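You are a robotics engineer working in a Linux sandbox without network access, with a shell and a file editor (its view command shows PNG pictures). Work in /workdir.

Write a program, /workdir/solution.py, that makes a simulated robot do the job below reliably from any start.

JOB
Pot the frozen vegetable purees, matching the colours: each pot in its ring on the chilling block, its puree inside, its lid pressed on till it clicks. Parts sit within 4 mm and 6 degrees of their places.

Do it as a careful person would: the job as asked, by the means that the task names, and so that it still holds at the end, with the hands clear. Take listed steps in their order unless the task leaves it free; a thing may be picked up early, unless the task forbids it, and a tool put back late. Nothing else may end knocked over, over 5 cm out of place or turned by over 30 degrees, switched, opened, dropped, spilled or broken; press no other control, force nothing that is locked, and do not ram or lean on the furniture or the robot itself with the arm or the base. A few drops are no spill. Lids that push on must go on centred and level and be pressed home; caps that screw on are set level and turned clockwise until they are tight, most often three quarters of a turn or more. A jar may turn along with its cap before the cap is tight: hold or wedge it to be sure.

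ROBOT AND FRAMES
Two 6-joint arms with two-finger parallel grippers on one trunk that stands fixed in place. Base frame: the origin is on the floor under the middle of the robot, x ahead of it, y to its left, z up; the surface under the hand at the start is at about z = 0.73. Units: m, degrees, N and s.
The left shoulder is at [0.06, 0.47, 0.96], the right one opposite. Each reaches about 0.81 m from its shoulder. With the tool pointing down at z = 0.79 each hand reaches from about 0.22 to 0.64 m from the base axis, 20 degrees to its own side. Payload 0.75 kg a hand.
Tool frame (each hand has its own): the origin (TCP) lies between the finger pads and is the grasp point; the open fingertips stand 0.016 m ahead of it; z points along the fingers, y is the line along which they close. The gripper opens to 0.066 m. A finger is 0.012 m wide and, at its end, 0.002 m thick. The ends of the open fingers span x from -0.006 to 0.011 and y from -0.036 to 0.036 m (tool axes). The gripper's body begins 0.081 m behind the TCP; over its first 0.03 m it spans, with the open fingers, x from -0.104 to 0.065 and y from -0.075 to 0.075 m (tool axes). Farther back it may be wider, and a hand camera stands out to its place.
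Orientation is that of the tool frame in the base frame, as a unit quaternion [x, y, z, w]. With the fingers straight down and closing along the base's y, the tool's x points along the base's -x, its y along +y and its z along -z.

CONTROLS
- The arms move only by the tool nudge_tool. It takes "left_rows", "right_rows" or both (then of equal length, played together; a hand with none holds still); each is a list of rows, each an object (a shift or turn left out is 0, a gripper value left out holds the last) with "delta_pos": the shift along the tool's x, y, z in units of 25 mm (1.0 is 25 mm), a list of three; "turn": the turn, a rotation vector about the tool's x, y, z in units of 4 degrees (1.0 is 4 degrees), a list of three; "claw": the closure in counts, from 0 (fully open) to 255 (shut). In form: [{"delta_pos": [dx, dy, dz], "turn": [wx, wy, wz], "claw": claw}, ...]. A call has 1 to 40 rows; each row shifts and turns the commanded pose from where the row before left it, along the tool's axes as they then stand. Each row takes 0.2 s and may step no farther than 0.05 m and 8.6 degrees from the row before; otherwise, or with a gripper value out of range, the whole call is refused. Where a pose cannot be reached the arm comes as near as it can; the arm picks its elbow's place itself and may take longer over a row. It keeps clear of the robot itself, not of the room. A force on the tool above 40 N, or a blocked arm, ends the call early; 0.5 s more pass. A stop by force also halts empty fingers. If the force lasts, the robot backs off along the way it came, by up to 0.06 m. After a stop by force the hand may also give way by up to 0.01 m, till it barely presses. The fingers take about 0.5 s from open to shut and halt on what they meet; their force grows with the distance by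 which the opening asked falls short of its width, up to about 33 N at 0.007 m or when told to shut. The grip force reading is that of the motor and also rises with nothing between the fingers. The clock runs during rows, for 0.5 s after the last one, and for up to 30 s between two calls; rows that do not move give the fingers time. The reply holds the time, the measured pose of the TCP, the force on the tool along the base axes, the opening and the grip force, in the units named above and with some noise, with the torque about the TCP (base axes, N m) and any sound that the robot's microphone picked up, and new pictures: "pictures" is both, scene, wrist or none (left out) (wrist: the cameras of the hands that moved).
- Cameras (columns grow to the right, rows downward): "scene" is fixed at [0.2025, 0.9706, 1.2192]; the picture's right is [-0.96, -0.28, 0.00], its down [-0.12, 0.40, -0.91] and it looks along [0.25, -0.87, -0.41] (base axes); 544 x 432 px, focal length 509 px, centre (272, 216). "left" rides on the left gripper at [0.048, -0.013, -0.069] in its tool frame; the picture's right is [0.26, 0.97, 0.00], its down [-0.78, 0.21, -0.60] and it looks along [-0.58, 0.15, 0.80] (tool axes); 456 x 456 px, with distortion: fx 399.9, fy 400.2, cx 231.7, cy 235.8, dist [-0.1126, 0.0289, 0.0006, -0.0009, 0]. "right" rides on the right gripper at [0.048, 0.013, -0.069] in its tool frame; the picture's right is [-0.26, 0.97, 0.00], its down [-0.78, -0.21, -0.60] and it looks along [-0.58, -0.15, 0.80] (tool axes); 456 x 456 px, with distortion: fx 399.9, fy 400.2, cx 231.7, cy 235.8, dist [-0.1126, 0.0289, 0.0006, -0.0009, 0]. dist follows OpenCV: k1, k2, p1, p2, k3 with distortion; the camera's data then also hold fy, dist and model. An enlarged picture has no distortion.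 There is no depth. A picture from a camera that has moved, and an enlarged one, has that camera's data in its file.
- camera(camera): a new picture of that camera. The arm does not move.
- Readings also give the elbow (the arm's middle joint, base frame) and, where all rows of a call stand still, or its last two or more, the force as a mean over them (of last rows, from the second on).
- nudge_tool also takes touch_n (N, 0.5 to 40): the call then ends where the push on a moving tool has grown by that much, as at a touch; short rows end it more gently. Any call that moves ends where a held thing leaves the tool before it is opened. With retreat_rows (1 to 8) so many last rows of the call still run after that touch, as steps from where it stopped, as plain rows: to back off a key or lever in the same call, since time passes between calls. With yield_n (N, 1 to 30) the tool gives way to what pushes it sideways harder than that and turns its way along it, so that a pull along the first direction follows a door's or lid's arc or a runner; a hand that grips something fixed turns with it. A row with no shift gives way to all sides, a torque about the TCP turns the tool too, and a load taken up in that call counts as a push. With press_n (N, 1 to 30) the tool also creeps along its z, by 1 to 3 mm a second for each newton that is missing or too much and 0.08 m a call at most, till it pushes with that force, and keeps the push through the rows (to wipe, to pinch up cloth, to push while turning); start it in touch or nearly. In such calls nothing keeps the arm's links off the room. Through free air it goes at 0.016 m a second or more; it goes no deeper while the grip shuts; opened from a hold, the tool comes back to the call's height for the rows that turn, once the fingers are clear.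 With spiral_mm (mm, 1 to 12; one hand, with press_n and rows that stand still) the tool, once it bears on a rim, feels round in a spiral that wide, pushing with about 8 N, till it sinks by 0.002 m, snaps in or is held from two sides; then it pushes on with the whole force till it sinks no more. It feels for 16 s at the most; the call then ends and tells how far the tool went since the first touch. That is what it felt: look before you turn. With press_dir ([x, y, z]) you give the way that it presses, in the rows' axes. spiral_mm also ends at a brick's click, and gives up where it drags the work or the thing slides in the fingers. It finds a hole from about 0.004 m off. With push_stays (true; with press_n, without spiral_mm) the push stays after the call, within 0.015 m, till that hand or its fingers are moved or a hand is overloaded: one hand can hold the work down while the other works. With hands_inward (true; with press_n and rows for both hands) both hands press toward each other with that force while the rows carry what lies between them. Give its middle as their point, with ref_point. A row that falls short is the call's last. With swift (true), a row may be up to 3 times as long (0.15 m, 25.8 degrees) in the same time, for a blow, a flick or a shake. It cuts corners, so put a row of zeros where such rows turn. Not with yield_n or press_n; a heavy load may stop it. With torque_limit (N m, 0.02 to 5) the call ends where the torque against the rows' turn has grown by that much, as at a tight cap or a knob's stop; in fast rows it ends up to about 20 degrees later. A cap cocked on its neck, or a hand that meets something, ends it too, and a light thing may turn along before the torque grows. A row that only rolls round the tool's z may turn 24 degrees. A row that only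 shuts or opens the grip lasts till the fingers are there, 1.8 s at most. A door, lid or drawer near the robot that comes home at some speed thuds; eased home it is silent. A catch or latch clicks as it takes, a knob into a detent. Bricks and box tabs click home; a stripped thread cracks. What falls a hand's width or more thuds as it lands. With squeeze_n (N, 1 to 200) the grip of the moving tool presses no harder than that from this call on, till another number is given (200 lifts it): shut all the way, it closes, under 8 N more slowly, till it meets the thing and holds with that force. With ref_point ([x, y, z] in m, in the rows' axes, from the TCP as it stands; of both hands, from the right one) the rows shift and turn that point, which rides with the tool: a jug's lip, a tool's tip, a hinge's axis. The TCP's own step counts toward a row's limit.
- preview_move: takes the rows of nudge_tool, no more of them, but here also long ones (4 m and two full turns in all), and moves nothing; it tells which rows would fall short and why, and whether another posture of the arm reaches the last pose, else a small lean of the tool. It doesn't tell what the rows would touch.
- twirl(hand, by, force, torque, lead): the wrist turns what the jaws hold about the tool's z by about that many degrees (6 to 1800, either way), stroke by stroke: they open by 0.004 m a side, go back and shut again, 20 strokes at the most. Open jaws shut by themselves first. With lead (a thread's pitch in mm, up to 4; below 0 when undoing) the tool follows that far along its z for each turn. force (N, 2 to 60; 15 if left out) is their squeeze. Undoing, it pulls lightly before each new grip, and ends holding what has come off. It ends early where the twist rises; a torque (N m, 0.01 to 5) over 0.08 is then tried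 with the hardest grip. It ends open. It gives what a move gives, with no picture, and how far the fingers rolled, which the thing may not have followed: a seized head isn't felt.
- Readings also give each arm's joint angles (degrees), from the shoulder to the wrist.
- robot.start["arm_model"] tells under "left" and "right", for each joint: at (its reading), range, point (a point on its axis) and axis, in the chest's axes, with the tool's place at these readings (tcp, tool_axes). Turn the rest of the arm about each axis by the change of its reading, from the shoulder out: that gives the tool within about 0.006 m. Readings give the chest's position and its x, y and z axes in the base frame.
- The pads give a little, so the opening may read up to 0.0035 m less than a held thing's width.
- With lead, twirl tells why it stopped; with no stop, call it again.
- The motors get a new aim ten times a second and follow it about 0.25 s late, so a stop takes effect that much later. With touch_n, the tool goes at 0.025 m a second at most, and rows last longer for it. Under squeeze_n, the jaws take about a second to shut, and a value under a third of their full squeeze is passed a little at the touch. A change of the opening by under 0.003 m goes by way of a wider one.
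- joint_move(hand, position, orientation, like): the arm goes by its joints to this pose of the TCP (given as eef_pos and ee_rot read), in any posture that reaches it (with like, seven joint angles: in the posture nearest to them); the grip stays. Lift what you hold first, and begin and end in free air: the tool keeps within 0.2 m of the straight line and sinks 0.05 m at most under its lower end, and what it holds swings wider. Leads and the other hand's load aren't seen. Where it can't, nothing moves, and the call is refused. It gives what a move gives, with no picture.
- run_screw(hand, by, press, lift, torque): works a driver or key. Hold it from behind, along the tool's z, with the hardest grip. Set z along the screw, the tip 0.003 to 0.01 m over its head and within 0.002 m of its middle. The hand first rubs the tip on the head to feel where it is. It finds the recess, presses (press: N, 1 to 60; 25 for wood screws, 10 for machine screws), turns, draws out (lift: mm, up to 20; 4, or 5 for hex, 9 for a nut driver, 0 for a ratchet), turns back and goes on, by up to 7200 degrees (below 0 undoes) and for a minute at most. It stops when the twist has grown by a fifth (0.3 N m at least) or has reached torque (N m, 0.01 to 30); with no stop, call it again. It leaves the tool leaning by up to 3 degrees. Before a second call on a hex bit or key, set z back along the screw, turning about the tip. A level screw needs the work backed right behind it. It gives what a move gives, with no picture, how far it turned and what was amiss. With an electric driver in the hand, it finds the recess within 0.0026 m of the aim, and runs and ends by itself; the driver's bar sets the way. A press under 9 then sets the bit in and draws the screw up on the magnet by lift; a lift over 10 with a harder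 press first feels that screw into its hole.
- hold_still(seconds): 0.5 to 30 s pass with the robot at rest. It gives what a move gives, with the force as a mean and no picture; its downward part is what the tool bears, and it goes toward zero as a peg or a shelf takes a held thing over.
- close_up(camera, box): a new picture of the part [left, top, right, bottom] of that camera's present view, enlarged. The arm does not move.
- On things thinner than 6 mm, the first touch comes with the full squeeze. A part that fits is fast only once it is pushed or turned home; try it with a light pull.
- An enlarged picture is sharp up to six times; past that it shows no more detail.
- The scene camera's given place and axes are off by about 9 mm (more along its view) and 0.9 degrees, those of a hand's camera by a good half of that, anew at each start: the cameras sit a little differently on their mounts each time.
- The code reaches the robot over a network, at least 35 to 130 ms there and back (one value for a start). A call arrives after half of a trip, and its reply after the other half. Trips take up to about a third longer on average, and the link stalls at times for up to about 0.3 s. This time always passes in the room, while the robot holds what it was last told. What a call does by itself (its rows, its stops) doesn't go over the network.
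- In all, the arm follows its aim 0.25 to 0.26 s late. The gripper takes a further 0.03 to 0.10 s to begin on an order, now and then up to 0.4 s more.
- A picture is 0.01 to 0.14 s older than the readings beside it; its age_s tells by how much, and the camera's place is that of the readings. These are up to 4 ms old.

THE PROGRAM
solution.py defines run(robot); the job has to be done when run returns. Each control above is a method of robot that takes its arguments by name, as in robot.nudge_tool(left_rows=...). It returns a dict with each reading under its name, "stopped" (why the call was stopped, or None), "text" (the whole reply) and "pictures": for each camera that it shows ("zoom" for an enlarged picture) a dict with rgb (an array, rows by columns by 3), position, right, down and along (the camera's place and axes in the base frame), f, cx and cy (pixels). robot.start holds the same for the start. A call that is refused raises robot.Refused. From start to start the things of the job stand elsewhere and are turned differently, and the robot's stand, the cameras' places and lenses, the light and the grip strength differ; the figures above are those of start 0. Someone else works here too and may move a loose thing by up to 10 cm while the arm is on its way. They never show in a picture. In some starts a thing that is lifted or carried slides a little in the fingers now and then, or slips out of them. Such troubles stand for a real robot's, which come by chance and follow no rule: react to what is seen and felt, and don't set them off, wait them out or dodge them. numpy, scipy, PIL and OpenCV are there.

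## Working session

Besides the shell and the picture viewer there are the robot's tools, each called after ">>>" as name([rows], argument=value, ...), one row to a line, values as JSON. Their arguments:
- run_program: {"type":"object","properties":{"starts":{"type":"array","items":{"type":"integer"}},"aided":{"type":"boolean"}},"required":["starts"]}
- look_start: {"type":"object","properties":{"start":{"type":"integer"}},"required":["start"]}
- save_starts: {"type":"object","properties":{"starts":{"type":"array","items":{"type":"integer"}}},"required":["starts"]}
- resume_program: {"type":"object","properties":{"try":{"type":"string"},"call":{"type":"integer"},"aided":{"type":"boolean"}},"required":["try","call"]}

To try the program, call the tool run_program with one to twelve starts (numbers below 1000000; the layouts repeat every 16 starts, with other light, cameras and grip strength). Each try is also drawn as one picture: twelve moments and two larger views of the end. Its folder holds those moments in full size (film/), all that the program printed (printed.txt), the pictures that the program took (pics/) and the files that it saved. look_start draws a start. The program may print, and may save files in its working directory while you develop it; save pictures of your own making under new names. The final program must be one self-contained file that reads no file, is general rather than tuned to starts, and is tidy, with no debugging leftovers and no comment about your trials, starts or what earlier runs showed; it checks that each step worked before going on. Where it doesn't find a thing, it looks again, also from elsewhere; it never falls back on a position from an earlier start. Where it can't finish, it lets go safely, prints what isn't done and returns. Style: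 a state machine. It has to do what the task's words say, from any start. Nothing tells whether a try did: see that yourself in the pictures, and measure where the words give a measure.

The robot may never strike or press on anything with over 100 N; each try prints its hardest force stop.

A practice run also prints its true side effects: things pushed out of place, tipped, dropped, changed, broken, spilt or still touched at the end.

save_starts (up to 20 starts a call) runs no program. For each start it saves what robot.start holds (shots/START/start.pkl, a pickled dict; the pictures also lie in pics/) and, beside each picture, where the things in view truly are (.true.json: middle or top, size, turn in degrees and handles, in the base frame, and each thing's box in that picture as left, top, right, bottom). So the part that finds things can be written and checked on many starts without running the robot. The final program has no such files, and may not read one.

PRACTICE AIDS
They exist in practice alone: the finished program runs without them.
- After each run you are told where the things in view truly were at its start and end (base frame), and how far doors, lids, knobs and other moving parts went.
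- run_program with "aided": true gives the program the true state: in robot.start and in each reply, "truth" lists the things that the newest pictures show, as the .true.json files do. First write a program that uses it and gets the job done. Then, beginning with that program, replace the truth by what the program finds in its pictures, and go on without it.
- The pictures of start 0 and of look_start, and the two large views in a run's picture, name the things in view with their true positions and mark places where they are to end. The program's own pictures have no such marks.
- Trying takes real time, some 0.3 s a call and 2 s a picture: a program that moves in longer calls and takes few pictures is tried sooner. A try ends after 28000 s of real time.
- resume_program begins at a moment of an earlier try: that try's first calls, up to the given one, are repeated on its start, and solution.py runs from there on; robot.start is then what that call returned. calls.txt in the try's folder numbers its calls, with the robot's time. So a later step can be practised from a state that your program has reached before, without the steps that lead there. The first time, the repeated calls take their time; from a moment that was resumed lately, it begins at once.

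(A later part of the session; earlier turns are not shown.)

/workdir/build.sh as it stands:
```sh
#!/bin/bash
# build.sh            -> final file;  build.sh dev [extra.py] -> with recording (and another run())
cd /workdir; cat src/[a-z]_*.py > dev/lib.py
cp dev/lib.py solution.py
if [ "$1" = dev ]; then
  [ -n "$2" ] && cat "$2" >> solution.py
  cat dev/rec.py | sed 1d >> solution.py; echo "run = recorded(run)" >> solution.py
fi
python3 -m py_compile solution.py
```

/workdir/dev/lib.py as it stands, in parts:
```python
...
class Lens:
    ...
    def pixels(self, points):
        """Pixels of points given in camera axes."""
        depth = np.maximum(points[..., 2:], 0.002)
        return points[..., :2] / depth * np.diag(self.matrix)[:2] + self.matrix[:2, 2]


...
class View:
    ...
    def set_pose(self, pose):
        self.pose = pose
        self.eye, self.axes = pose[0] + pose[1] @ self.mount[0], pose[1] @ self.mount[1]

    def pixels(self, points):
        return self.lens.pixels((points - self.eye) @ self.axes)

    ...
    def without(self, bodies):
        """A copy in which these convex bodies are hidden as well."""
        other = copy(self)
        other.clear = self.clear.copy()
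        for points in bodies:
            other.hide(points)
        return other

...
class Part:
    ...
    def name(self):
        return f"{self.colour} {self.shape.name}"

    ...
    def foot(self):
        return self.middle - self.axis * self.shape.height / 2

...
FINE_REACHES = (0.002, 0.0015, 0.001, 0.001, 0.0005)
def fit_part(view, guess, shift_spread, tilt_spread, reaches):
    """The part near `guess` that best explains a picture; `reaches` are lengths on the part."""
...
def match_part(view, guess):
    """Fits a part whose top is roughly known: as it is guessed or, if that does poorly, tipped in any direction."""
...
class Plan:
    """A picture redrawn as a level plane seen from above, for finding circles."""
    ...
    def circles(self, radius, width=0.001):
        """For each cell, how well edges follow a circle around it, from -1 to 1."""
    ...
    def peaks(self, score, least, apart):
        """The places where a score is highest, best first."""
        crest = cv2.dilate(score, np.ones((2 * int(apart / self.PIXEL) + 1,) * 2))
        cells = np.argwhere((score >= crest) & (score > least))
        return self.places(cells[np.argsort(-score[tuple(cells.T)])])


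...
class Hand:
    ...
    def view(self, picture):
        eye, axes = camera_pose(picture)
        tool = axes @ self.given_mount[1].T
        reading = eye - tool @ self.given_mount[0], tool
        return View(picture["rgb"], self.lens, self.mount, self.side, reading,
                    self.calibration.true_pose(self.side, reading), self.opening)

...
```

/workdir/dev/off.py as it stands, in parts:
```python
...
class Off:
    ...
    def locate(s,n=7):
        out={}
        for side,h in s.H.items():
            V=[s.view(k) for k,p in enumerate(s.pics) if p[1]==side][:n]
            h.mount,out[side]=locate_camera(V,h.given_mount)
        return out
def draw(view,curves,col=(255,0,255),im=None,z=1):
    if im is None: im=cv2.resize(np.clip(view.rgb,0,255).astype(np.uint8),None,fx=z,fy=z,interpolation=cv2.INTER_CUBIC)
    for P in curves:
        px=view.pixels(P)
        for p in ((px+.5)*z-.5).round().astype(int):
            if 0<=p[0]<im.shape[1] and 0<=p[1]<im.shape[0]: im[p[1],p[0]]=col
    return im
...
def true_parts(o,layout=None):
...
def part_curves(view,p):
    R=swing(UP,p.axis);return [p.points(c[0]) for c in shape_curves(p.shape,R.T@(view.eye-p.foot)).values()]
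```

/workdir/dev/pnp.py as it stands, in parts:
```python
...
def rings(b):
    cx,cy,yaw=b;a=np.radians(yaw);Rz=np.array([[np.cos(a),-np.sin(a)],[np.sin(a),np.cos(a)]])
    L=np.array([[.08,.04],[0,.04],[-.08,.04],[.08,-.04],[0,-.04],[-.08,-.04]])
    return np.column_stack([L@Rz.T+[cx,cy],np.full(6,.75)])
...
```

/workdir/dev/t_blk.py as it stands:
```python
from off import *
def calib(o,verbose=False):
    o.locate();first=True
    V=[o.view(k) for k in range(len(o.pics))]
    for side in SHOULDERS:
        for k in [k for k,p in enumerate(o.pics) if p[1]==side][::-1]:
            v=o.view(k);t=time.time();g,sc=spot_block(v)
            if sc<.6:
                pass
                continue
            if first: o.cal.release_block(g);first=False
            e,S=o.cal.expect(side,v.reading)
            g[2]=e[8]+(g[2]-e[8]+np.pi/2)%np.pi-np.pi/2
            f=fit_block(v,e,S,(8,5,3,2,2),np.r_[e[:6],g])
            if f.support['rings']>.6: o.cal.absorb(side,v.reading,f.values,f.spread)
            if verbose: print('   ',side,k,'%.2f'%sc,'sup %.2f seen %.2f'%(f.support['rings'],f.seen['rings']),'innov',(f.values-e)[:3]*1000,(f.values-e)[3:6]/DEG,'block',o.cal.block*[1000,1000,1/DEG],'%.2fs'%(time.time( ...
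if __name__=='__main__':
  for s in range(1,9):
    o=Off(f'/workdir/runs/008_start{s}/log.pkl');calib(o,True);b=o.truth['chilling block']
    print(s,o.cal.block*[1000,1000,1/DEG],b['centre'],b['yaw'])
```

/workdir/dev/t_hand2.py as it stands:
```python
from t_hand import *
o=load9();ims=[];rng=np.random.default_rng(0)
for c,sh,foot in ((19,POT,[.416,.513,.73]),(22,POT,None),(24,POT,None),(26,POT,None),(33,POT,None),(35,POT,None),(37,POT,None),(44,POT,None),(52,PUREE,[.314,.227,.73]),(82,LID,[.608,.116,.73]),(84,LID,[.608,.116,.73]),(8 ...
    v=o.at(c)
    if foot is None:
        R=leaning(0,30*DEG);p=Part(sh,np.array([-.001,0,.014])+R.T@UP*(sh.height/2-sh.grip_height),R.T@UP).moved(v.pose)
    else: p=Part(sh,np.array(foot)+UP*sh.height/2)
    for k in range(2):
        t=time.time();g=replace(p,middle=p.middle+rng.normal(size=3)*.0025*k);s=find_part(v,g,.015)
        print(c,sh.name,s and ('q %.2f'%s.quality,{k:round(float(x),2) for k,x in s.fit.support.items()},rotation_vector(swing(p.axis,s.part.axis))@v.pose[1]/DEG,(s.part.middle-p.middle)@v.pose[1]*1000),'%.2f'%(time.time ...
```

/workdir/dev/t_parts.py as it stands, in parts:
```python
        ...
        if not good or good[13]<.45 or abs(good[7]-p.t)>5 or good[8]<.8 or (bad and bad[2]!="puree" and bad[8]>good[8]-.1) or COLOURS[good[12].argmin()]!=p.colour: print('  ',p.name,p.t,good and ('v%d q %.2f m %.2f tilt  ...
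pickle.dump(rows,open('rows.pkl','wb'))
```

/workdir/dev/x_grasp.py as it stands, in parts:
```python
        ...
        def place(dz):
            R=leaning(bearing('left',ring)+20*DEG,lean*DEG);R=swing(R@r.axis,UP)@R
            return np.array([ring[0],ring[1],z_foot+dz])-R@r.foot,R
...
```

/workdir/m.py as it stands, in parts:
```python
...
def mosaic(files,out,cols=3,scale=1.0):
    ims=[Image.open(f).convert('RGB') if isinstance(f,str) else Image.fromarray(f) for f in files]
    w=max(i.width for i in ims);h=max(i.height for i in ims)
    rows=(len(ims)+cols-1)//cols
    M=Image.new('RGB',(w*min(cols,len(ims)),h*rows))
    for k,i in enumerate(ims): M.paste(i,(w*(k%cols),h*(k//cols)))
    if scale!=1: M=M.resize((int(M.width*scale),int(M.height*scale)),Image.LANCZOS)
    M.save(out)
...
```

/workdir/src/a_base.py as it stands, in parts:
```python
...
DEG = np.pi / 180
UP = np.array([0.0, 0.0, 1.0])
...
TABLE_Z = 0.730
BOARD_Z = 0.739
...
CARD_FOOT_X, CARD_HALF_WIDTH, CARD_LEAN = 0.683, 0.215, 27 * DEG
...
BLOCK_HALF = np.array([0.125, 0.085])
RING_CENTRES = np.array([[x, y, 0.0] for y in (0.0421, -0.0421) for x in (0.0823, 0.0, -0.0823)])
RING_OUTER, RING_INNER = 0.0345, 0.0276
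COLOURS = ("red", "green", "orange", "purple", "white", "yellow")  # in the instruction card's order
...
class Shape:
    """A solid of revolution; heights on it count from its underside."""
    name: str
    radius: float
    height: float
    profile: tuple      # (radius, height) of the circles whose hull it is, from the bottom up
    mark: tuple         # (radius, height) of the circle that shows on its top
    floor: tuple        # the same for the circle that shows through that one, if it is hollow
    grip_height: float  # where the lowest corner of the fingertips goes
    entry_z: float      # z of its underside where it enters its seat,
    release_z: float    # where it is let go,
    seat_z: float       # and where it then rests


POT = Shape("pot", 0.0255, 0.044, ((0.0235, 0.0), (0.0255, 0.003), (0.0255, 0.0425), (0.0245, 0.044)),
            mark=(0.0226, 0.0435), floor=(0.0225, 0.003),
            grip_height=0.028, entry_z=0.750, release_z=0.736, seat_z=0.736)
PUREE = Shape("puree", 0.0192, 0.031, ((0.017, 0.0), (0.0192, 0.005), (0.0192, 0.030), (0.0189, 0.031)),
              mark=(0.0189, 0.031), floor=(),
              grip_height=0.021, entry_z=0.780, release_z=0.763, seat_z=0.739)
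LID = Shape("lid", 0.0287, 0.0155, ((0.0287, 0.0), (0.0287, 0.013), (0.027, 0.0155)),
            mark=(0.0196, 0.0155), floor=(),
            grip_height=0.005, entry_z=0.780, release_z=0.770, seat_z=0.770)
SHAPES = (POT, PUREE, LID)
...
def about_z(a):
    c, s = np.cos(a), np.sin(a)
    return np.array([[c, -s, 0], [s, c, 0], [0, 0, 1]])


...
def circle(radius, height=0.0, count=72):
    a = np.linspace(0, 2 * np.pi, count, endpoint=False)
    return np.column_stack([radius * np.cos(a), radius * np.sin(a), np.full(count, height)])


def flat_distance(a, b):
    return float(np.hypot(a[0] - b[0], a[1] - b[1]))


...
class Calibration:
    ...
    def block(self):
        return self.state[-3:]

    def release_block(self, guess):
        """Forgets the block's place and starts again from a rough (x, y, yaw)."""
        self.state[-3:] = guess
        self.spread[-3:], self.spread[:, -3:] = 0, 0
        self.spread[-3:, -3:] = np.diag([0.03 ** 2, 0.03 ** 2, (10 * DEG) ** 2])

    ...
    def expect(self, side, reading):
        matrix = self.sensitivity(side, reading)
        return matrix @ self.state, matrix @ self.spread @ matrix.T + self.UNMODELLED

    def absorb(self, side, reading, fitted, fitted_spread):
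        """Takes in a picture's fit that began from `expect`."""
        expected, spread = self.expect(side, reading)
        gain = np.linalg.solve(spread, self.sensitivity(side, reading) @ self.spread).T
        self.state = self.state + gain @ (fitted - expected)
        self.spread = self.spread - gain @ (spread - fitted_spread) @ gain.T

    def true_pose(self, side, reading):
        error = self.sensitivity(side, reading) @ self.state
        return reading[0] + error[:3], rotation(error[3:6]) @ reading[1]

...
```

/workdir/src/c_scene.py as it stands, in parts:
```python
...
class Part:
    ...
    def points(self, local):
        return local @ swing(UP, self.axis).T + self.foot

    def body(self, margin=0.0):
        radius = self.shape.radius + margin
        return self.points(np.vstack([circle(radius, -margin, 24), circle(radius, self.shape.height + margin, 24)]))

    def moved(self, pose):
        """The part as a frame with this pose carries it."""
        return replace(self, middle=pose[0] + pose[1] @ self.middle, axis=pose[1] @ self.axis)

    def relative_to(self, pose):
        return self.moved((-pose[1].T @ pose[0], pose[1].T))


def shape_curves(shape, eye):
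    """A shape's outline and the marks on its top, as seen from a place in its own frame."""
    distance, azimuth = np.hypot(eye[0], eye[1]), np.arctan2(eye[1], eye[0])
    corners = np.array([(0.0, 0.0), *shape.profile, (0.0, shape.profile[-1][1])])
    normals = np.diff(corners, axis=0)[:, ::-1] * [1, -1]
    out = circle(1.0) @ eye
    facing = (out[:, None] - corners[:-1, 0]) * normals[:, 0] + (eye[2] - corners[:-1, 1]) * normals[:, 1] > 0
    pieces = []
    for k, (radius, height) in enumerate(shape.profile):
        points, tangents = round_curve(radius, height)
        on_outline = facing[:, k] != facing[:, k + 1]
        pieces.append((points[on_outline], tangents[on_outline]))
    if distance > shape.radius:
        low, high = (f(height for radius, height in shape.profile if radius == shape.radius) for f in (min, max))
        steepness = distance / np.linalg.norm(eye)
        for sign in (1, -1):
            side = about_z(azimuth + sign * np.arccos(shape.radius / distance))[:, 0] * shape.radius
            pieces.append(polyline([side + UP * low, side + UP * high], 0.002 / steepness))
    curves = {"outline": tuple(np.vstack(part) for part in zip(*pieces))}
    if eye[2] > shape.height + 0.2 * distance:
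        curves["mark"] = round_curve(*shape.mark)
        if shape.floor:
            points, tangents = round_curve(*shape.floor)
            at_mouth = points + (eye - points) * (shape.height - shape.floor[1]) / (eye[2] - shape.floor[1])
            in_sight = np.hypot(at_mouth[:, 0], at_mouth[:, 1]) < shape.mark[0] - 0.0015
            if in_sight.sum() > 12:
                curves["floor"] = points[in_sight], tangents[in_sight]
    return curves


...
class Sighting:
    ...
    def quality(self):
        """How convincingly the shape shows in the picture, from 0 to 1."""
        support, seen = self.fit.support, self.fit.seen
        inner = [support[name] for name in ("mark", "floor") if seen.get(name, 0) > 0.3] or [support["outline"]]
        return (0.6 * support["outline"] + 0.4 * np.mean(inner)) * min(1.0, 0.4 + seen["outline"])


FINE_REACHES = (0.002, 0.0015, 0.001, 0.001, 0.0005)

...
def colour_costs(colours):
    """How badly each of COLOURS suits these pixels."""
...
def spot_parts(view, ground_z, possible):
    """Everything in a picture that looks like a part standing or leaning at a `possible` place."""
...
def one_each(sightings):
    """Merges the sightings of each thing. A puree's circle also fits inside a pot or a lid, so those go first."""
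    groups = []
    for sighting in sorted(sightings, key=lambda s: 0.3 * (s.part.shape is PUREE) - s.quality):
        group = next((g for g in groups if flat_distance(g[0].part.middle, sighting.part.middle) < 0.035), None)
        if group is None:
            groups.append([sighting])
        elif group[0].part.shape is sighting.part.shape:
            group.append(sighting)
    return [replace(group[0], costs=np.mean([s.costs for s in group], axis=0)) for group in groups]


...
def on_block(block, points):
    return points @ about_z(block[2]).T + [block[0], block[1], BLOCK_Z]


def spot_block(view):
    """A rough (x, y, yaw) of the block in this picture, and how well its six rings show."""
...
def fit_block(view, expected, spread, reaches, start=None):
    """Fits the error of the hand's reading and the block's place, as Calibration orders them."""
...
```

View /workdir/v/a.png

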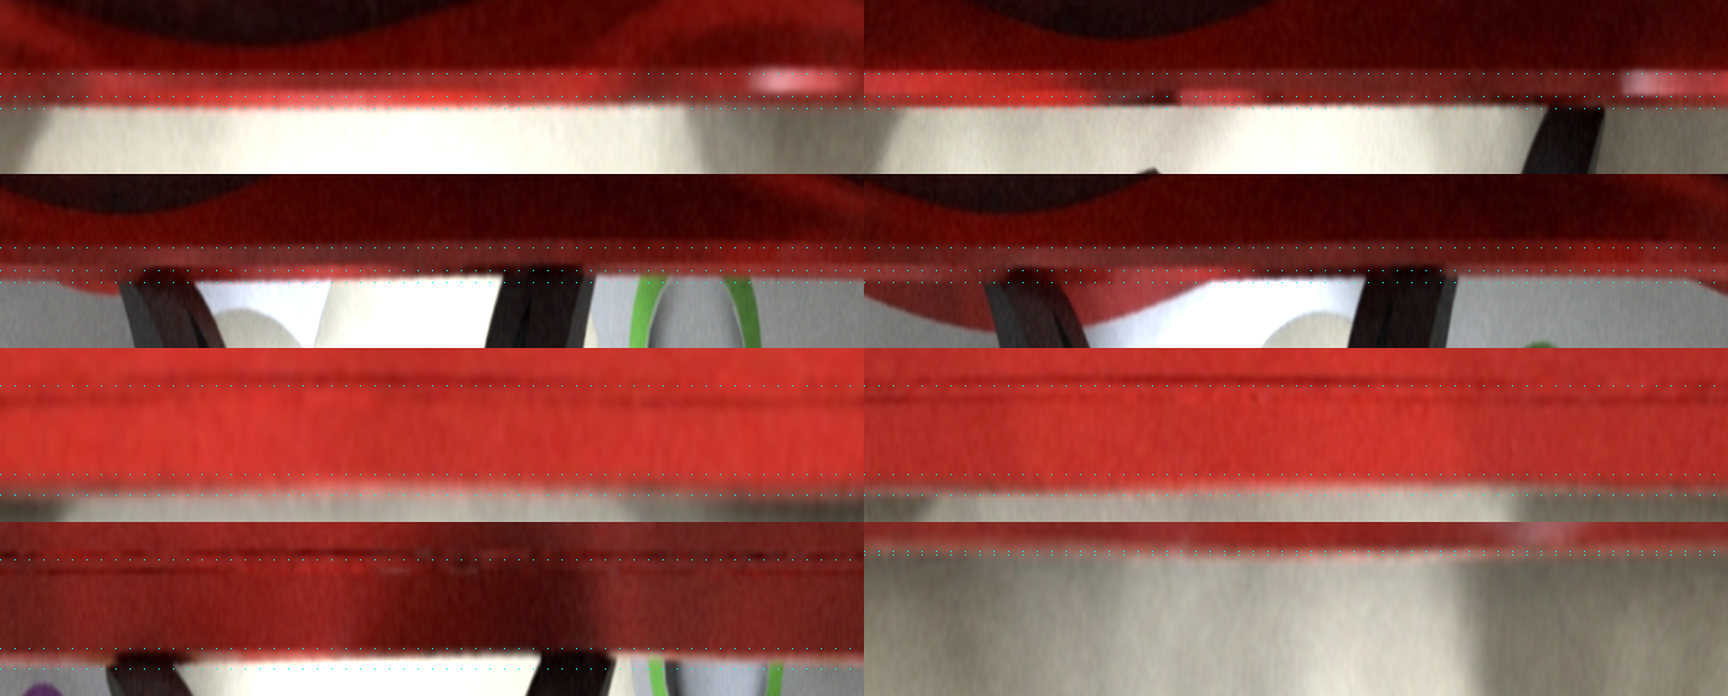

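```bash
cd /workdir && python3 - <<'EOF'
s=open('src/a_base.py').read()
s=s.replace("mark=(0.0226, 0.0435), floor=(0.0225, 0.003)","mark=(0.02235, 0.044), floor=(0.0224, 0.003)")
s=s.replace("mark=(0.0196, 0.0155), floor=()","mark=(), floor=()")
s=s.replace("of the circle that shows on its top\n","of the circle that shows on its top, if any\n")
open('src/a_base.py','w').write(s)
s=open('src/c_scene.py').read()
s=s.replace("    if eye[2] > shape.height + 0.2 * distance:","    if shape.mark and eye[2] > shape.height + 0.2 * distance:")
s=s.replace('''        inner = [support[name] for name in ("mark", "floor") if seen.get(name, 0) > 0.3] or [support["outline"]]
        return (0.6 * support["outline"] + 0.4 * np.mean(inner)) * min(1.0, 0.4 + seen["outline"])
''','''        inner = np.mean([support[name] for name in ("mark", "floor") if seen.get(name, 0) > 0.3] or [1.0])
        weight = 0.25 if self.part.shape is PUREE else 0.65
        return support["outline"] * (1 - weight + weight * inner) * min(1.0, 0.4 + seen["outline"])
''')
s=s.replace("FINE_REACHES = (0.002, 0.0015, 0.001, 0.001, 0.0005)","FINE_REACHES = (0.002, 0.0015, 0.001, 0.001, 0.0007)")
s=s.replace('''    """Merges the sightings of each thing. A puree's circle also fits inside a pot or a lid, so those go first."""
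    groups = []
    for sighting in sorted(sightings, key=lambda s: 0.3 * (s.part.shape is PUREE) - s.quality):
''','''    """Merges the sightings of each thing. A lid's outline also fits a pot, and a puree's fits inside either."""
    handicap = {POT: 0.0, LID: 0.25, PUREE: 0.55}
    groups = []
    for sighting in sorted(sightings, key=lambda s: handicap[s.part.shape] - s.quality):
''')
open('src/c_scene.py','w').write(s)
EOF
cat > src/e_bench.py <<'EOF'


# ---------------------------------------------------------------- what is known of the table

def name_of(shape, colour):
    return f"{colour} {shape.name}"


def box_distance(points, middle, half):
    """How far points lie outside a level rectangle; below zero inside it."""
    beyond = np.abs(points[..., :2] - middle) - half
    return np.linalg.norm(np.maximum(beyond, 0), axis=-1) + np.minimum(beyond.max(axis=-1), 0)


def card_distance(points):
    ahead = CARD_FOOT_X + (points[..., 2] - TABLE_Z) * np.tan(CARD_LEAN) - points[..., 0]
    return np.maximum(ahead * np.cos(CARD_LEAN), np.abs(points[..., 1]) - CARD_HALF_WIDTH)


class Bench:
    """The block with its coloured rings, the parts seated on it, and the loose parts."""

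    def __init__(self, calibration):
        self.calibration = calibration
        self.rings = {}      # colour: centre in the block's axes
        self.seated = {}     # name: part in the block's axes
        self.loose = {}      # name: part
        self.last_seen = {}  # name: place

    @property
    def block_pose(self):
        x, y, yaw = self.calibration.block
        return np.array([x, y, 0.0]), about_z(yaw)

    def block_distance(self, points):
        position, axes = self.block_pose
        return box_distance((points - position) @ axes, 0.0, BLOCK_HALF)

    def parts(self):
        return [*self.loose.values(), *(part.moved(self.block_pose) for part in self.seated.values())]

    def goal(self, shape, colour, foot_z):
        """A part over its ring or, if that holds its pot already, over the pot."""
        pot = self.seated.get(name_of(POT, colour))
        x, y, _ = pot.middle if pot else self.rings[colour]
        return Part(shape, np.array([x, y, foot_z + shape.height / 2]), colour=colour).moved(self.block_pose)

    def note(self, part):
        self.loose[part.name] = part
        self.last_seen[part.name] = part.middle

    def seat(self, part):
        self.loose.pop(part.name, None)
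        self.seated[part.name] = part.relative_to(self.block_pose)
        self.last_seen[part.name] = part.middle

    def track_block(self, view, hidden=(), start=None):
        """Refines the calibration by the rings in a picture. False if they are not where they should be."""
        bare = view.without(part.body(0.002) for part in [*self.parts(), *hidden])
        expected, spread = self.calibration.expect(view.side, view.reading)
        fit = fit_block(bare, expected, spread, (8, 5, 3, 2, 2), start if start is None else np.r_[expected[:6], start])
        if fit.seen["rings"] < 0.06:
            return start is None
        if fit.support["rings"] < 0.6:
            return False
        self.calibration.absorb(view.side, view.reading, fit.values, fit.spread)
        view.set_pose(self.calibration.true_pose(view.side, view.reading))
        return True

    def find_block(self, view):
        """Looks for the block anywhere in a picture. False if it does not show well."""
        guess, score = spot_block(view)
        if score < 0.6:
            return False
        if not self.calibration.block.any():
            self.calibration.release_block(guess)
        yaw = self.calibration.block[2]
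        return self.track_block(view, start=[*guess[:2], yaw + (guess[2] - yaw + np.pi / 2) % np.pi - np.pi / 2])

    def read_rings(self, views):
        band = circle((RING_OUTER + RING_INNER) / 2)
        costs = []
        for centre in RING_CENTRES:
            samples = [view.colours(on_block(self.calibration.block, centre + band)) for view in views]
            costs.append(np.mean([colour_costs(colours) for colours in samples if len(colours) > 20], axis=0))
        self.rings = {COLOURS[colour]: RING_CENTRES[ring] for ring, colour in zip(*linear_sum_assignment(costs))}

    def on_table(self, place):
        return self.block_distance(place) > 0 and card_distance(np.r_[place[:2], TABLE_Z]) > -0.01

    def update(self, views):
        """Notes the loose parts that these pictures show, and returns their names."""
        things = one_each([s for view in views for s in spot_parts(view, (TABLE_Z + BOARD_Z) / 2, self.on_table)])
        seen = []
        for shape in SHAPES:
            mine = [s for s in things if s.part.shape is shape]
            colours = [colour for colour in COLOURS if name_of(shape, colour) not in self.seated]
            costs = np.array([[self.doubt(s, colour) for colour in colours] for s in mine]).reshape(len(mine), len(colours))
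            for row, column in zip(*linear_sum_assignment(np.minimum(costs, 12))):
                if costs[row, column] < 12:
                    part = replace(mine[row].part, colour=colours[column])
                    self.note(part if part.tilt > 4.5 * DEG else replace(part, axis=UP))
                    seen.append(part.name)
        return seen

    def doubt(self, sighting, colour):
        """How much speaks against a sighting being the part of this colour."""
        known = self.loose.get(name_of(sighting.part.shape, colour))
        elsewhere = known is not None and flat_distance(known.middle, sighting.part.middle) > 0.025
        return sighting.costs[COLOURS.index(colour)] + (8 + 16 * elsewhere) * (1 - sighting.quality) + 5 * elsewhere
EOF
./build.sh && cd dev && python3 t_hand2.py | awk 'NR%2==0' | cut -c1-190; cat > t_surv.py <<'EOF'
from t_blk import *
for s in range(1,9):
    o=Off(f'/workdir/runs/008_start{s}/log.pkl');o.locate();b=Bench(o.cal);t=time.time()
    ok=[k for k in list(range(8))[::-1]+list(range(8,16))[::-1] if b.find_block(o.view(k))]
    V=[o.view(k) for k in range(len(o.pics))];b.read_rings([V[k] for k in ok]);t1=time.time()
    seen=b.update(V);T=true_parts(o,s)
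    print(s,ok,len(seen),'%.1f %.1f'%(t1-t,time.time()-t1),[(c[0],tuple(np.sign(r[:2]).astype(int).tolist())) for c,r in b.rings.items()])
    for p in T:
        g=b.loose.get(p.name)
        if g is None or flat_distance(g.middle,p.middle)>.015 or abs(g.tilt/DEG-p.t)>5: print('    ',p.name,p.middle,p.t,g and ((g.middle-p.middle)*1000,round(g.tilt/DEG)))
    print('    missing',[name_of(sh,c) for sh in SHAPES for c in COLOURS if name_of(sh,c) not in seen])
EOF
python3 t_surv.py
```

```text
19 pot ('q 1.00', {'outline': 1.0, 'mark': 1.0, 'floor': 1.0}, array([0.25, 0.59, 0.15]), array([ 1.9 , -0.21, -0.98])) 0.04
22 pot ('q 0.94', {'outline': 0.94, 'mark': 1.0, 'floor': 1.0}, array([0.44, 0.77, 0.26]), array([2.87, 1.23, 0.73])) 0.04
24 pot ('q 0.97', {'outline': 0.98, 'mark': 0.97, 'floor': 0.99}, array([0.7 , 0.75, 0.41]), array([ 2.76, -0.12,  0.61])) 0.03
26 pot ('q 0.93', {'outline': 0.98, 'mark': 0.88, 'floor': 0.94}, array([0.79, 0.79, 0.46]), array([ 2.93, -0.12,  0.56])) 0.04
33 pot ('q 0.96', {'outline': 1.0, 'mark': 0.91, 'floor': 0.96}, array([1.02, 0.59, 0.59]), array([ 2.49, -0.22,  0.67])) 0.03
35 pot ('q 0.98', {'outline': 1.0, 'mark': 0.93, 'floor': 1.0}, array([1.05, 0.55, 0.61]), array([ 2.52, -0.2 ,  0.62])) 0.04
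37 pot ('q 0.98', {'outline': 0.98, 'mark': 0.98, 'floor': 1.0}, array([1.01, 0.58, 0.58]), array([ 2.48, -0.19,  0.72])) 0.02
44 pot None 0.16
52 puree ('q 0.94', {'outline': 0.97, 'mark': 0.85}, array([0.07, 0.05, 0.04]), array([ 2.22, -0.31,  1.7 ])) 0.01
82 lid ('q 0.99', {'outline': 0.99}, array([-0.02,  0.02, -0.01]), array([ 0.4 , -0.24,  0.55])) 0.01
84 lid ('q 0.94', {'outline': 0.94}, array([-0.02, -0.01, -0.01]), array([ 0.3 , -0.43, -0.1 ])) 0.01
87 lid ('q 0.96', {'outline': 0.96}, array([ 0.03, -0.08,  0.01]), array([ 0.13, -0.15,  1.03])) 0.01
91 lid ('q 0.91', {'outline': 0.91}, array([0.02, 0.  , 0.01]), array([-0.02, -0.26,  0.72])) 0.01
98 lid ('q 1.00', {'outline': 1.0}, array([ 0.12, -0.09,  0.07]), array([-0.41, -0.42,  0.81])) 0.01
100 lid ('q 0.98', {'outline': 0.98}, array([-12.61,  -3.69,  -7.28]), array([-0.07, -1.1 ,  0.62])) 0.03
102 lid ('q 1.00', {'outline': 1.0}, array([ 0.06, -0.08,  0.04]), array([-0.36, -0.26,  0.86])) 0.01
109 lid ('q 0.97', {'outline': 0.97}, array([0.09, 0.08, 0.05]), array([-0.4 , -0.38,  0.73])) 0.01
1 [7, 4, 15, 12] 18 4.4 17.2 [('y', (1, 1)), ('w', (0, 1)), ('p', (-1, 1)), ('o', (1, -1)), ('g', (0, -1)), ('r', (-1, -1))]
     orange puree [0.38 0.01 0.74] 0 (array([ 2.12, -4.9 ,  1.51]), 12)
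     green puree [ 0.37 -0.26  0.75] 19 (array([ 101.19, -127.61,    1.68]), 0)
     purple puree [0.72 0.26 0.74] 0 (array([3.62, 0.12, 5.68]), 13)
     red lid [ 0.69 -0.28  0.74] 10 (array([ 2.57,  0.04, -0.03]), 0)
    missing []
2 [7, 4, 15, 12] 17 4.9 19.6 [('y', (1, 1)), ('w', (0, 1)), ('p', (-1, 1)), ('o', (1, -1)), ('g', (0, -1)), ('r', (-1, -1))]
     orange puree [0.4  0.04 0.74] 0 (array([ 190.75, -199.47,   13.58]), 16)
     green puree [ 0.34 -0.46  0.74] 0 (array([3.94, 4.06, 3.47]), 14)
     red puree [0.64 0.24 0.75] 0 (array([-233.46, -202.05,   -8.98]), 10)
     yellow puree [0.52 0.48 0.74] 0 (array([-5.6 ,  3.92, 13.98]), 15)
     purple pot [0.37 0.21 0.76] 13 None
     purple puree [0.43 0.41 0.75] 0 (array([-1.32,  3.65, -2.77]), 6)
     green lid [ 0.4  -0.15  0.74] 11 (array([ 1.41,  2.33, -2.53]), 0)
    missing ['purple pot']
3 [7, 4, 15, 12] 17 3.6 15.8 [('y', (1, 1)), ('w', (0, 1)), ('p', (-1, 1)), ('o', (1, -1)), ('g', (0, -1)), ('r', (-1, -1))]
     green puree [ 0.46 -0.51  0.74] 0 None
     white puree [ 0.37 -0.05  0.74] 0 (array([-44.17,  47.29,   9.5 ]), 16)
     red lid [ 0.33 -0.28  0.74] 0 (array([-4.05, -2.67, -5.13]), 10)
    missing ['green puree']
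4 [7, 4, 15, 12] 18 2.7 15.2 [('y', (1, 1)), ('w', (0, 1)), ('p', (-1, 1)), ('o', (1, -1)), ('g', (0, -1)), ('r', (-1, -1))]
     green puree [ 0.36 -0.13  0.74] 0 (array([  44.79, -361.71,   -0.23]), 0)
     red puree [0.57 0.52 0.74] 0 (array([-0.56,  0.64,  1.72]), 14)
     white puree [ 0.41 -0.49  0.74] 0 (array([196.28, 987.37,   7.75]), 18)
     purple puree [ 0.37 -0.01  0.74] 0 (array([ 2.87,  3.76, -3.88]), 13)
    missing []
5 [7, 4, 15, 12] 18 2.7 12.2 [('y', (1, 1)), ('w', (0, 1)), ('p', (-1, 1)), ('o', (1, -1)), ('g', (0, -1)), ('r', (-1, -1))]
     green puree [ 0.38 -0.2   0.75] 20 (array([146.92, 407.69,   7.06]), 8)
     red puree [0.62 0.5  0.74] 0 (array([-147.16,  -21.22,    5.75]), 7)
     white puree [ 0.56 -0.17  0.75] 0 (array([-225.5 ,  320.93,   -9.84]), 12)
    missing []
6 [7, 4, 15, 12] 18 3.3 11.9 [('r', (1, 1)), ('g', (0, 1)), ('o', (-1, 1)), ('p', (1, -1)), ('w', (0, -1)), ('y', (-1, -1))]
     red puree [0.6  0.41 0.75] 0 (array([-0.05, -0.35, -7.09]), 5)
     yellow puree [0.3  0.25 0.74] 0 (array([344.04, 146.4 ,  10.4 ]), 12)
     purple puree [0.32 0.33 0.74] 0 (array([ 36.55, 352.53,   8.41]), 11)
     red lid [ 0.47 -0.15  0.74] 13 (array([ 4.13, -1.1 , -2.56]), 0)
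    missing []
7 [7, 4, 15, 12] 18 3.2 12.9 [('y', (1, 1)), ('w', (0, 1)), ('p', (-1, 1)), ('o', (1, -1)), ('g', (0, -1)), ('r', (-1, -1))]
     green puree [ 0.47 -0.42  0.75] 0 (array([ 2.99, -2.24,  5.2 ]), 13)
     red puree [0.76 0.37 0.74] 0 (array([ 3.06, -1.34,  7.63]), 12)
     white pot [0.37 0.43 0.76] 17 (array([ 2.04, -4.56,  2.44]), 12)
     white puree [ 0.28 -0.28  0.74] 0 (array([393.88, 703.34,   8.67]), 0)
     purple puree [0.47 0.2  0.75] 0 (array([-119.13,  473.26,   -9.6 ]), 9)
     orange lid [ 0.77 -0.36  0.74] 0 (array([ 6.21, -0.29, -7.32]), 9)
    missing []
8 [7, 5, 15, 12] 17 3.0 11.5 [('r', (1, 1)), ('g', (0, 1)), ('o', (-1, 1)), ('p', (1, -1)), ('w', (0, -1)), ('y', (-1, -1))]
     orange puree [ 0.65 -0.37  0.75] 0 (array([-209.47,  859.32,    2.49]), 20)
     green puree [ 0.45 -0.33  0.75] 0 (array([ 2.21,  6.19, -1.28]), 8)
     red puree [0.32 0.22 0.74] 0 (array([-3.62,  3.7 , -2.67]), 15)
     yellow puree [0.6  0.52 0.74] 0 (array([-7.  ,  6.31, -6.06]), 5)
     purple puree [0.61 0.29 0.75] 0 (array([-5.86,  6.12, -8.91]), 9)
    missing ['white lid']
```

```bash
cd /workdir/dev && cat > t_feat.py <<'EOF'
from t_blk import *
rows=[];ims=[]
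for s in range(1,9):
    o=Off(f'/workdir/runs/008_start{s}/log.pkl');o.locate();b=Bench(o.cal)
    ok=[k for k in list(range(8))[::-1]+list(range(8,16))[::-1] if b.find_block(o.view(k))]
    V=[o.view(k) for k in range(len(o.pics))];T=true_parts(o,s)
    pickle.dump((o.cal,{k:h.mount for k,h in o.H.items()}),open(f'cal{s}.pkl','wb'))
    gz=.7345
    for k,view in enumerate(V):
        plan=Plan(view,gz+.03)
        for shape in SHAPES:
            scale=(view.eye[2]-plan.height)/(view.eye[2]-gz-shape.height);sc=plan.circles(shape.radius*scale,.0012)
            for place in plan.peaks(sc,.4,.015):
                middle=view.eye+(place-view.eye)/scale-UP*shape.height/2
                if not b.on_table(middle): continue
                score=sc[tuple(np.round((place[:2]-plan.corner)/plan.PIXEL).astype(int))]
                lv=fit_part(view,Part(shape,middle),.006,.5*DEG,FINE_REACHES);m=match_part(view,Part(shape,middle))
                p=min(T,key=lambda p:flat_distance(p.middle,middle));d=flat_distance(p.middle,middle)
                rows.append(dict(s=s,k=k,shape=shape.name,true=p.name if d<.02 else None,d=d,t=p.t,score=score,ql=lv.quality,qm=m.quality,tilt=m.part.tilt/DEG,seen=m.fit.seen['outline'],foot=m.part.foot[2],mid=middle,sup=m.fit.support))
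                if d>.02 and m.quality>.7 and len(ims)<60:
                    c=(view.pixels(middle)).astype(int);im=np.pad(draw(view,part_curves(view,m.part),col=(0,255,255)),((60,60),(60,60),(0,0)))[c[1]:c[1]+120,c[0]:c[0]+120].copy()
                    cv2.putText(im,'%s %.2f %.2f %.2f'%(shape.name[:2],score,lv.quality,m.quality),(0,10),0,.35,(0,0,255));ims.append(im)
pickle.dump(rows,open('rows.pkl','wb'));mosaic(ims,'/workdir/v/a.png',10,1.5)
EOF
python3 t_feat.py; python3 - <<'EOF'
import pickle,numpy as np
np.set_printoptions(precision=2,suppress=True,linewidth=200)
R=pickle.load(open('/workdir/dev/rows.pkl','rb'))
for sh in ('pot','puree','lid'):
    for kind,f in (('true level',lambda r:r['true'] and r['true'].endswith(sh) and r['t']<3),('true tilted',lambda r:r['true'] and r['true'].endswith(sh) and r['t']>=3),('other part',lambda r:r['true'] and not r['true'].endswith(sh)),('none',lambda r:not r['true'])):
        X=[r for r in R if r['shape']==sh and f(r)]
        if X: print(sh,kind,len(X),*[k+str(np.quantile([r[k] for r in X],[.05,.25,.5,.75,.95])) for k in ('score','ql','qm')])
EOF
```

```text
pot true level 123 score[0.57 0.83 0.92 0.94 0.96] ql[0.29 0.67 0.8  0.89 0.98] qm[0.39 0.67 0.82 0.89 0.98]
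pot true tilted 26 score[0.66 0.79 0.84 0.92 0.96] ql[0.25 0.33 0.4  0.49 0.55] qm[0.41 0.55 0.85 0.92 0.95]
pot other part 204 score[0.47 0.57 0.7  0.94 0.98] ql[0.13 0.19 0.22 0.27 0.42] qm[0.19 0.24 0.29 0.35 0.56]
pot none 461 score[0.4  0.43 0.48 0.61 0.97] ql[0.1  0.14 0.19 0.24 0.34] qm[0.14 0.21 0.26 0.32 0.44]
puree true level 166 score[0.57 0.79 0.9  0.94 0.97] ql[0.31 0.66 0.79 0.87 0.94] qm[0.54 0.83 0.89 0.93 0.99]
puree true tilted 9 score[0.51 0.7  0.78 0.89 0.92] ql[0.52 0.59 0.64 0.65 0.69] qm[0.78 0.83 0.83 0.84 0.91]
puree other part 243 score[0.43 0.55 0.67 0.77 0.87] ql[0.21 0.33 0.43 0.54 0.68] qm[0.37 0.5  0.58 0.7  0.92]
puree none 535 score[0.4  0.42 0.46 0.52 0.65] ql[0.18 0.28 0.35 0.42 0.58] qm[0.33 0.41 0.48 0.56 0.75]
lid true level 86 score[0.58 0.93 0.96 0.98 0.99] ql[0.33 0.52 0.92 0.96 1.  ] qm[0.44 0.87 0.92 0.97 1.  ]
lid true tilted 10 score[0.85 0.9  0.94 0.96 0.97] ql[0.59 0.75 0.81 0.95 1.  ] qm[0.79 0.93 0.96 1.   1.  ]
lid other part 322 score[0.43 0.52 0.66 0.83 0.93] ql[0.27 0.38 0.46 0.6  0.75] qm[0.41 0.5  0.58 0.72 0.96]
lid none 364 score[0.41 0.42 0.47 0.68 0.97] ql[0.27 0.35 0.43 0.55 0.95] qm[0.35 0.45 0.53 0.66 0.96]
```

View /workdir/v/a.png

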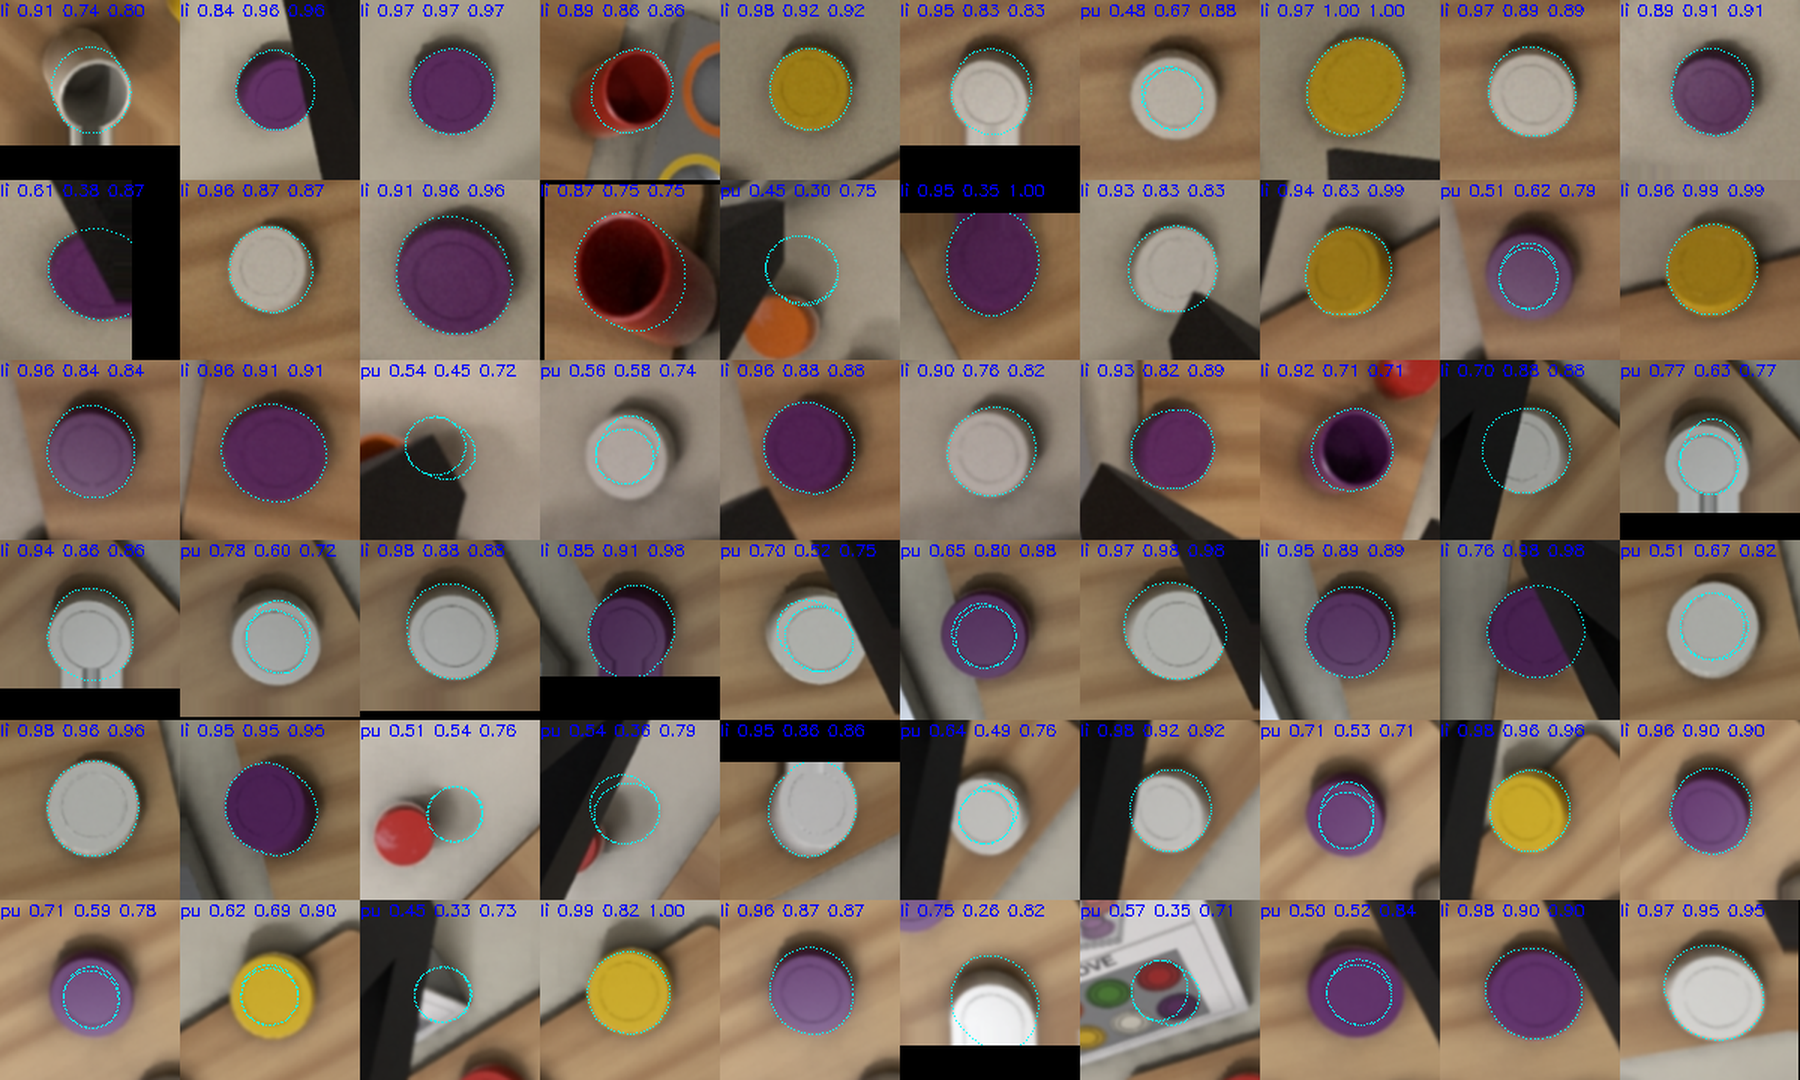

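```bash
cd /workdir/dev && cat > t_rule.py <<'EOF'
import pickle,numpy as np,collections
R=pickle.load(open('/workdir/dev/rows.pkl','rb'))
F={'pot':1.3,'lid':1.0,'puree':.9}
for thr in (.6,):
    G=collections.defaultdict(list)
    for r in R:
        if r['true'] and r['score']>thr and abs(r['foot']-.7345)<.016: G[r['s'],r['true'],r['k']].append(r)
    bad=collections.Counter();tot=collections.defaultdict(lambda:collections.Counter());best=collections.Counter()
    for (s,n,k),X in G.items():
        m={sh:max([r['score']*r['qm']*F[sh] for r in X if r['shape']==sh],default=0) for sh in F}
        w=max(m,key=m.get);sh=n.split()[1]
        for x in m: tot[s,n][x]+=m[x]**3
        best[s,n]=max(best[s,n],m[sh]/F[sh])
        if m[w]/F[w]>.5:
            bad[sh,w]+=1
            if w!=sh: print(s,n,k,{x:round(float(y),2) for x,y in m.items()},'seen %.2f'%X[0]['seen'],'t',X[0]['t'])
    print(bad)
    print('overall wrong',[(k,dict(v)) for k,v in tot.items() if max(v,key=v.get)!=k[1].split()[1]])
    print('weak',[(k,round(float(v),2)) for k,v in best.items() if v<.62],len(best))
    print('false',[(r['s'],r['k'],r['shape'],round(float(r['score']*r['qm']),2),r['mid'][:2].round(2)) for r in R if not r['true'] and r['score']>thr and r['score']*r['qm']>.45 and not any(x['shape']=='lid' and x['s']==r['s'] and x['score']>.9 and np.linalg.norm(x['mid'][:2]-r['mid'][:2])<.03 for x in R)])
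for sh in F:
    X=[r for r in R if r['true'] and r['true'].endswith(sh) and r['shape']==sh and r['score']*r['qm']>.6]
    print(sh,'level: gain',np.quantile([r['qm']-r['ql'] for r in X if r['t']<3],[.5,.75,.9,.97]).round(2),'tilted',[(r['t'],round(r['tilt']),round(float(r['qm']-r['ql']),2)) for r in X if r['t']>=3])
EOF
python3 t_rule.py
```

```text
1 yellow pot 2 {'pot': 0.41, 'lid': 0.55, 'puree': 0.59} seen 0.59 t 0
4 yellow pot 13 {'pot': 0.29, 'lid': 0.54, 'puree': 0.39} seen 1.00 t 0
5 yellow pot 13 {'pot': 0.25, 'lid': 0.52, 'puree': 0.35} seen 0.80 t 0
Counter({('puree', 'puree'): 134, ('pot', 'pot'): 117, ('lid', 'lid'): 80, ('pot', 'lid'): 2, ('pot', 'puree'): 1})
overall wrong []
weak [((2, 'purple pot'), 0.42), ((7, 'white pot'), 0.5)] 122
false [(1, 6, 'lid', 0.77, array([0.56, 0.15])), (1, 9, 'puree', 0.51, array([ 0.47, -0.38])), (1, 12, 'lid', 0.58, array([0.54, 0.19])), (1, 15, 'lid', 0.65, array([0.55, 0.2 ])), (4, 0, 'lid', 0.46, array([0.34, 0.28])), (8, 3, 'lid', 0.49, array([0.5 , 0.43])), (8, 13, 'lid', 0.48, array([0.36, 0.42]))]
pot level: gain [0.01 0.02 0.04 0.19] tilted [(14, 14, 0.59), (14, 14, 0.56), (14, 14, 0.48), (14, 13, 0.55), (14, 14, 0.51), (14, 13, 0.36), (14, 13, 0.39), (13, 13, 0.45), (15, 15, 0.54), (15, 15, 0.41), (13, 13, 0.5), (15, 15, 0.33), (13, 13, 0.48), (12, 11, 0.42), (12, 11, 0.36), (17, 17, 0.16)]
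lid level: gain [0.   0.   0.33 0.47] tilted [(10, 10, 0.12), (10, 0, 0.0), (11, 0, 0.0), (11, 0, 0.0), (11, 24, 0.13), (13, 0, 0.0), (13, 12, 0.28), (13, 13, 0.44), (13, 10, 0.26), (13, 0, 0.0)]
puree level: gain [0.07 0.14 0.31 0.41] tilted [(19, 18, 0.28), (19, 13, 0.18), (20, 19, 0.32), (20, 22, 0.26), (20, 17, 0.19)]
```

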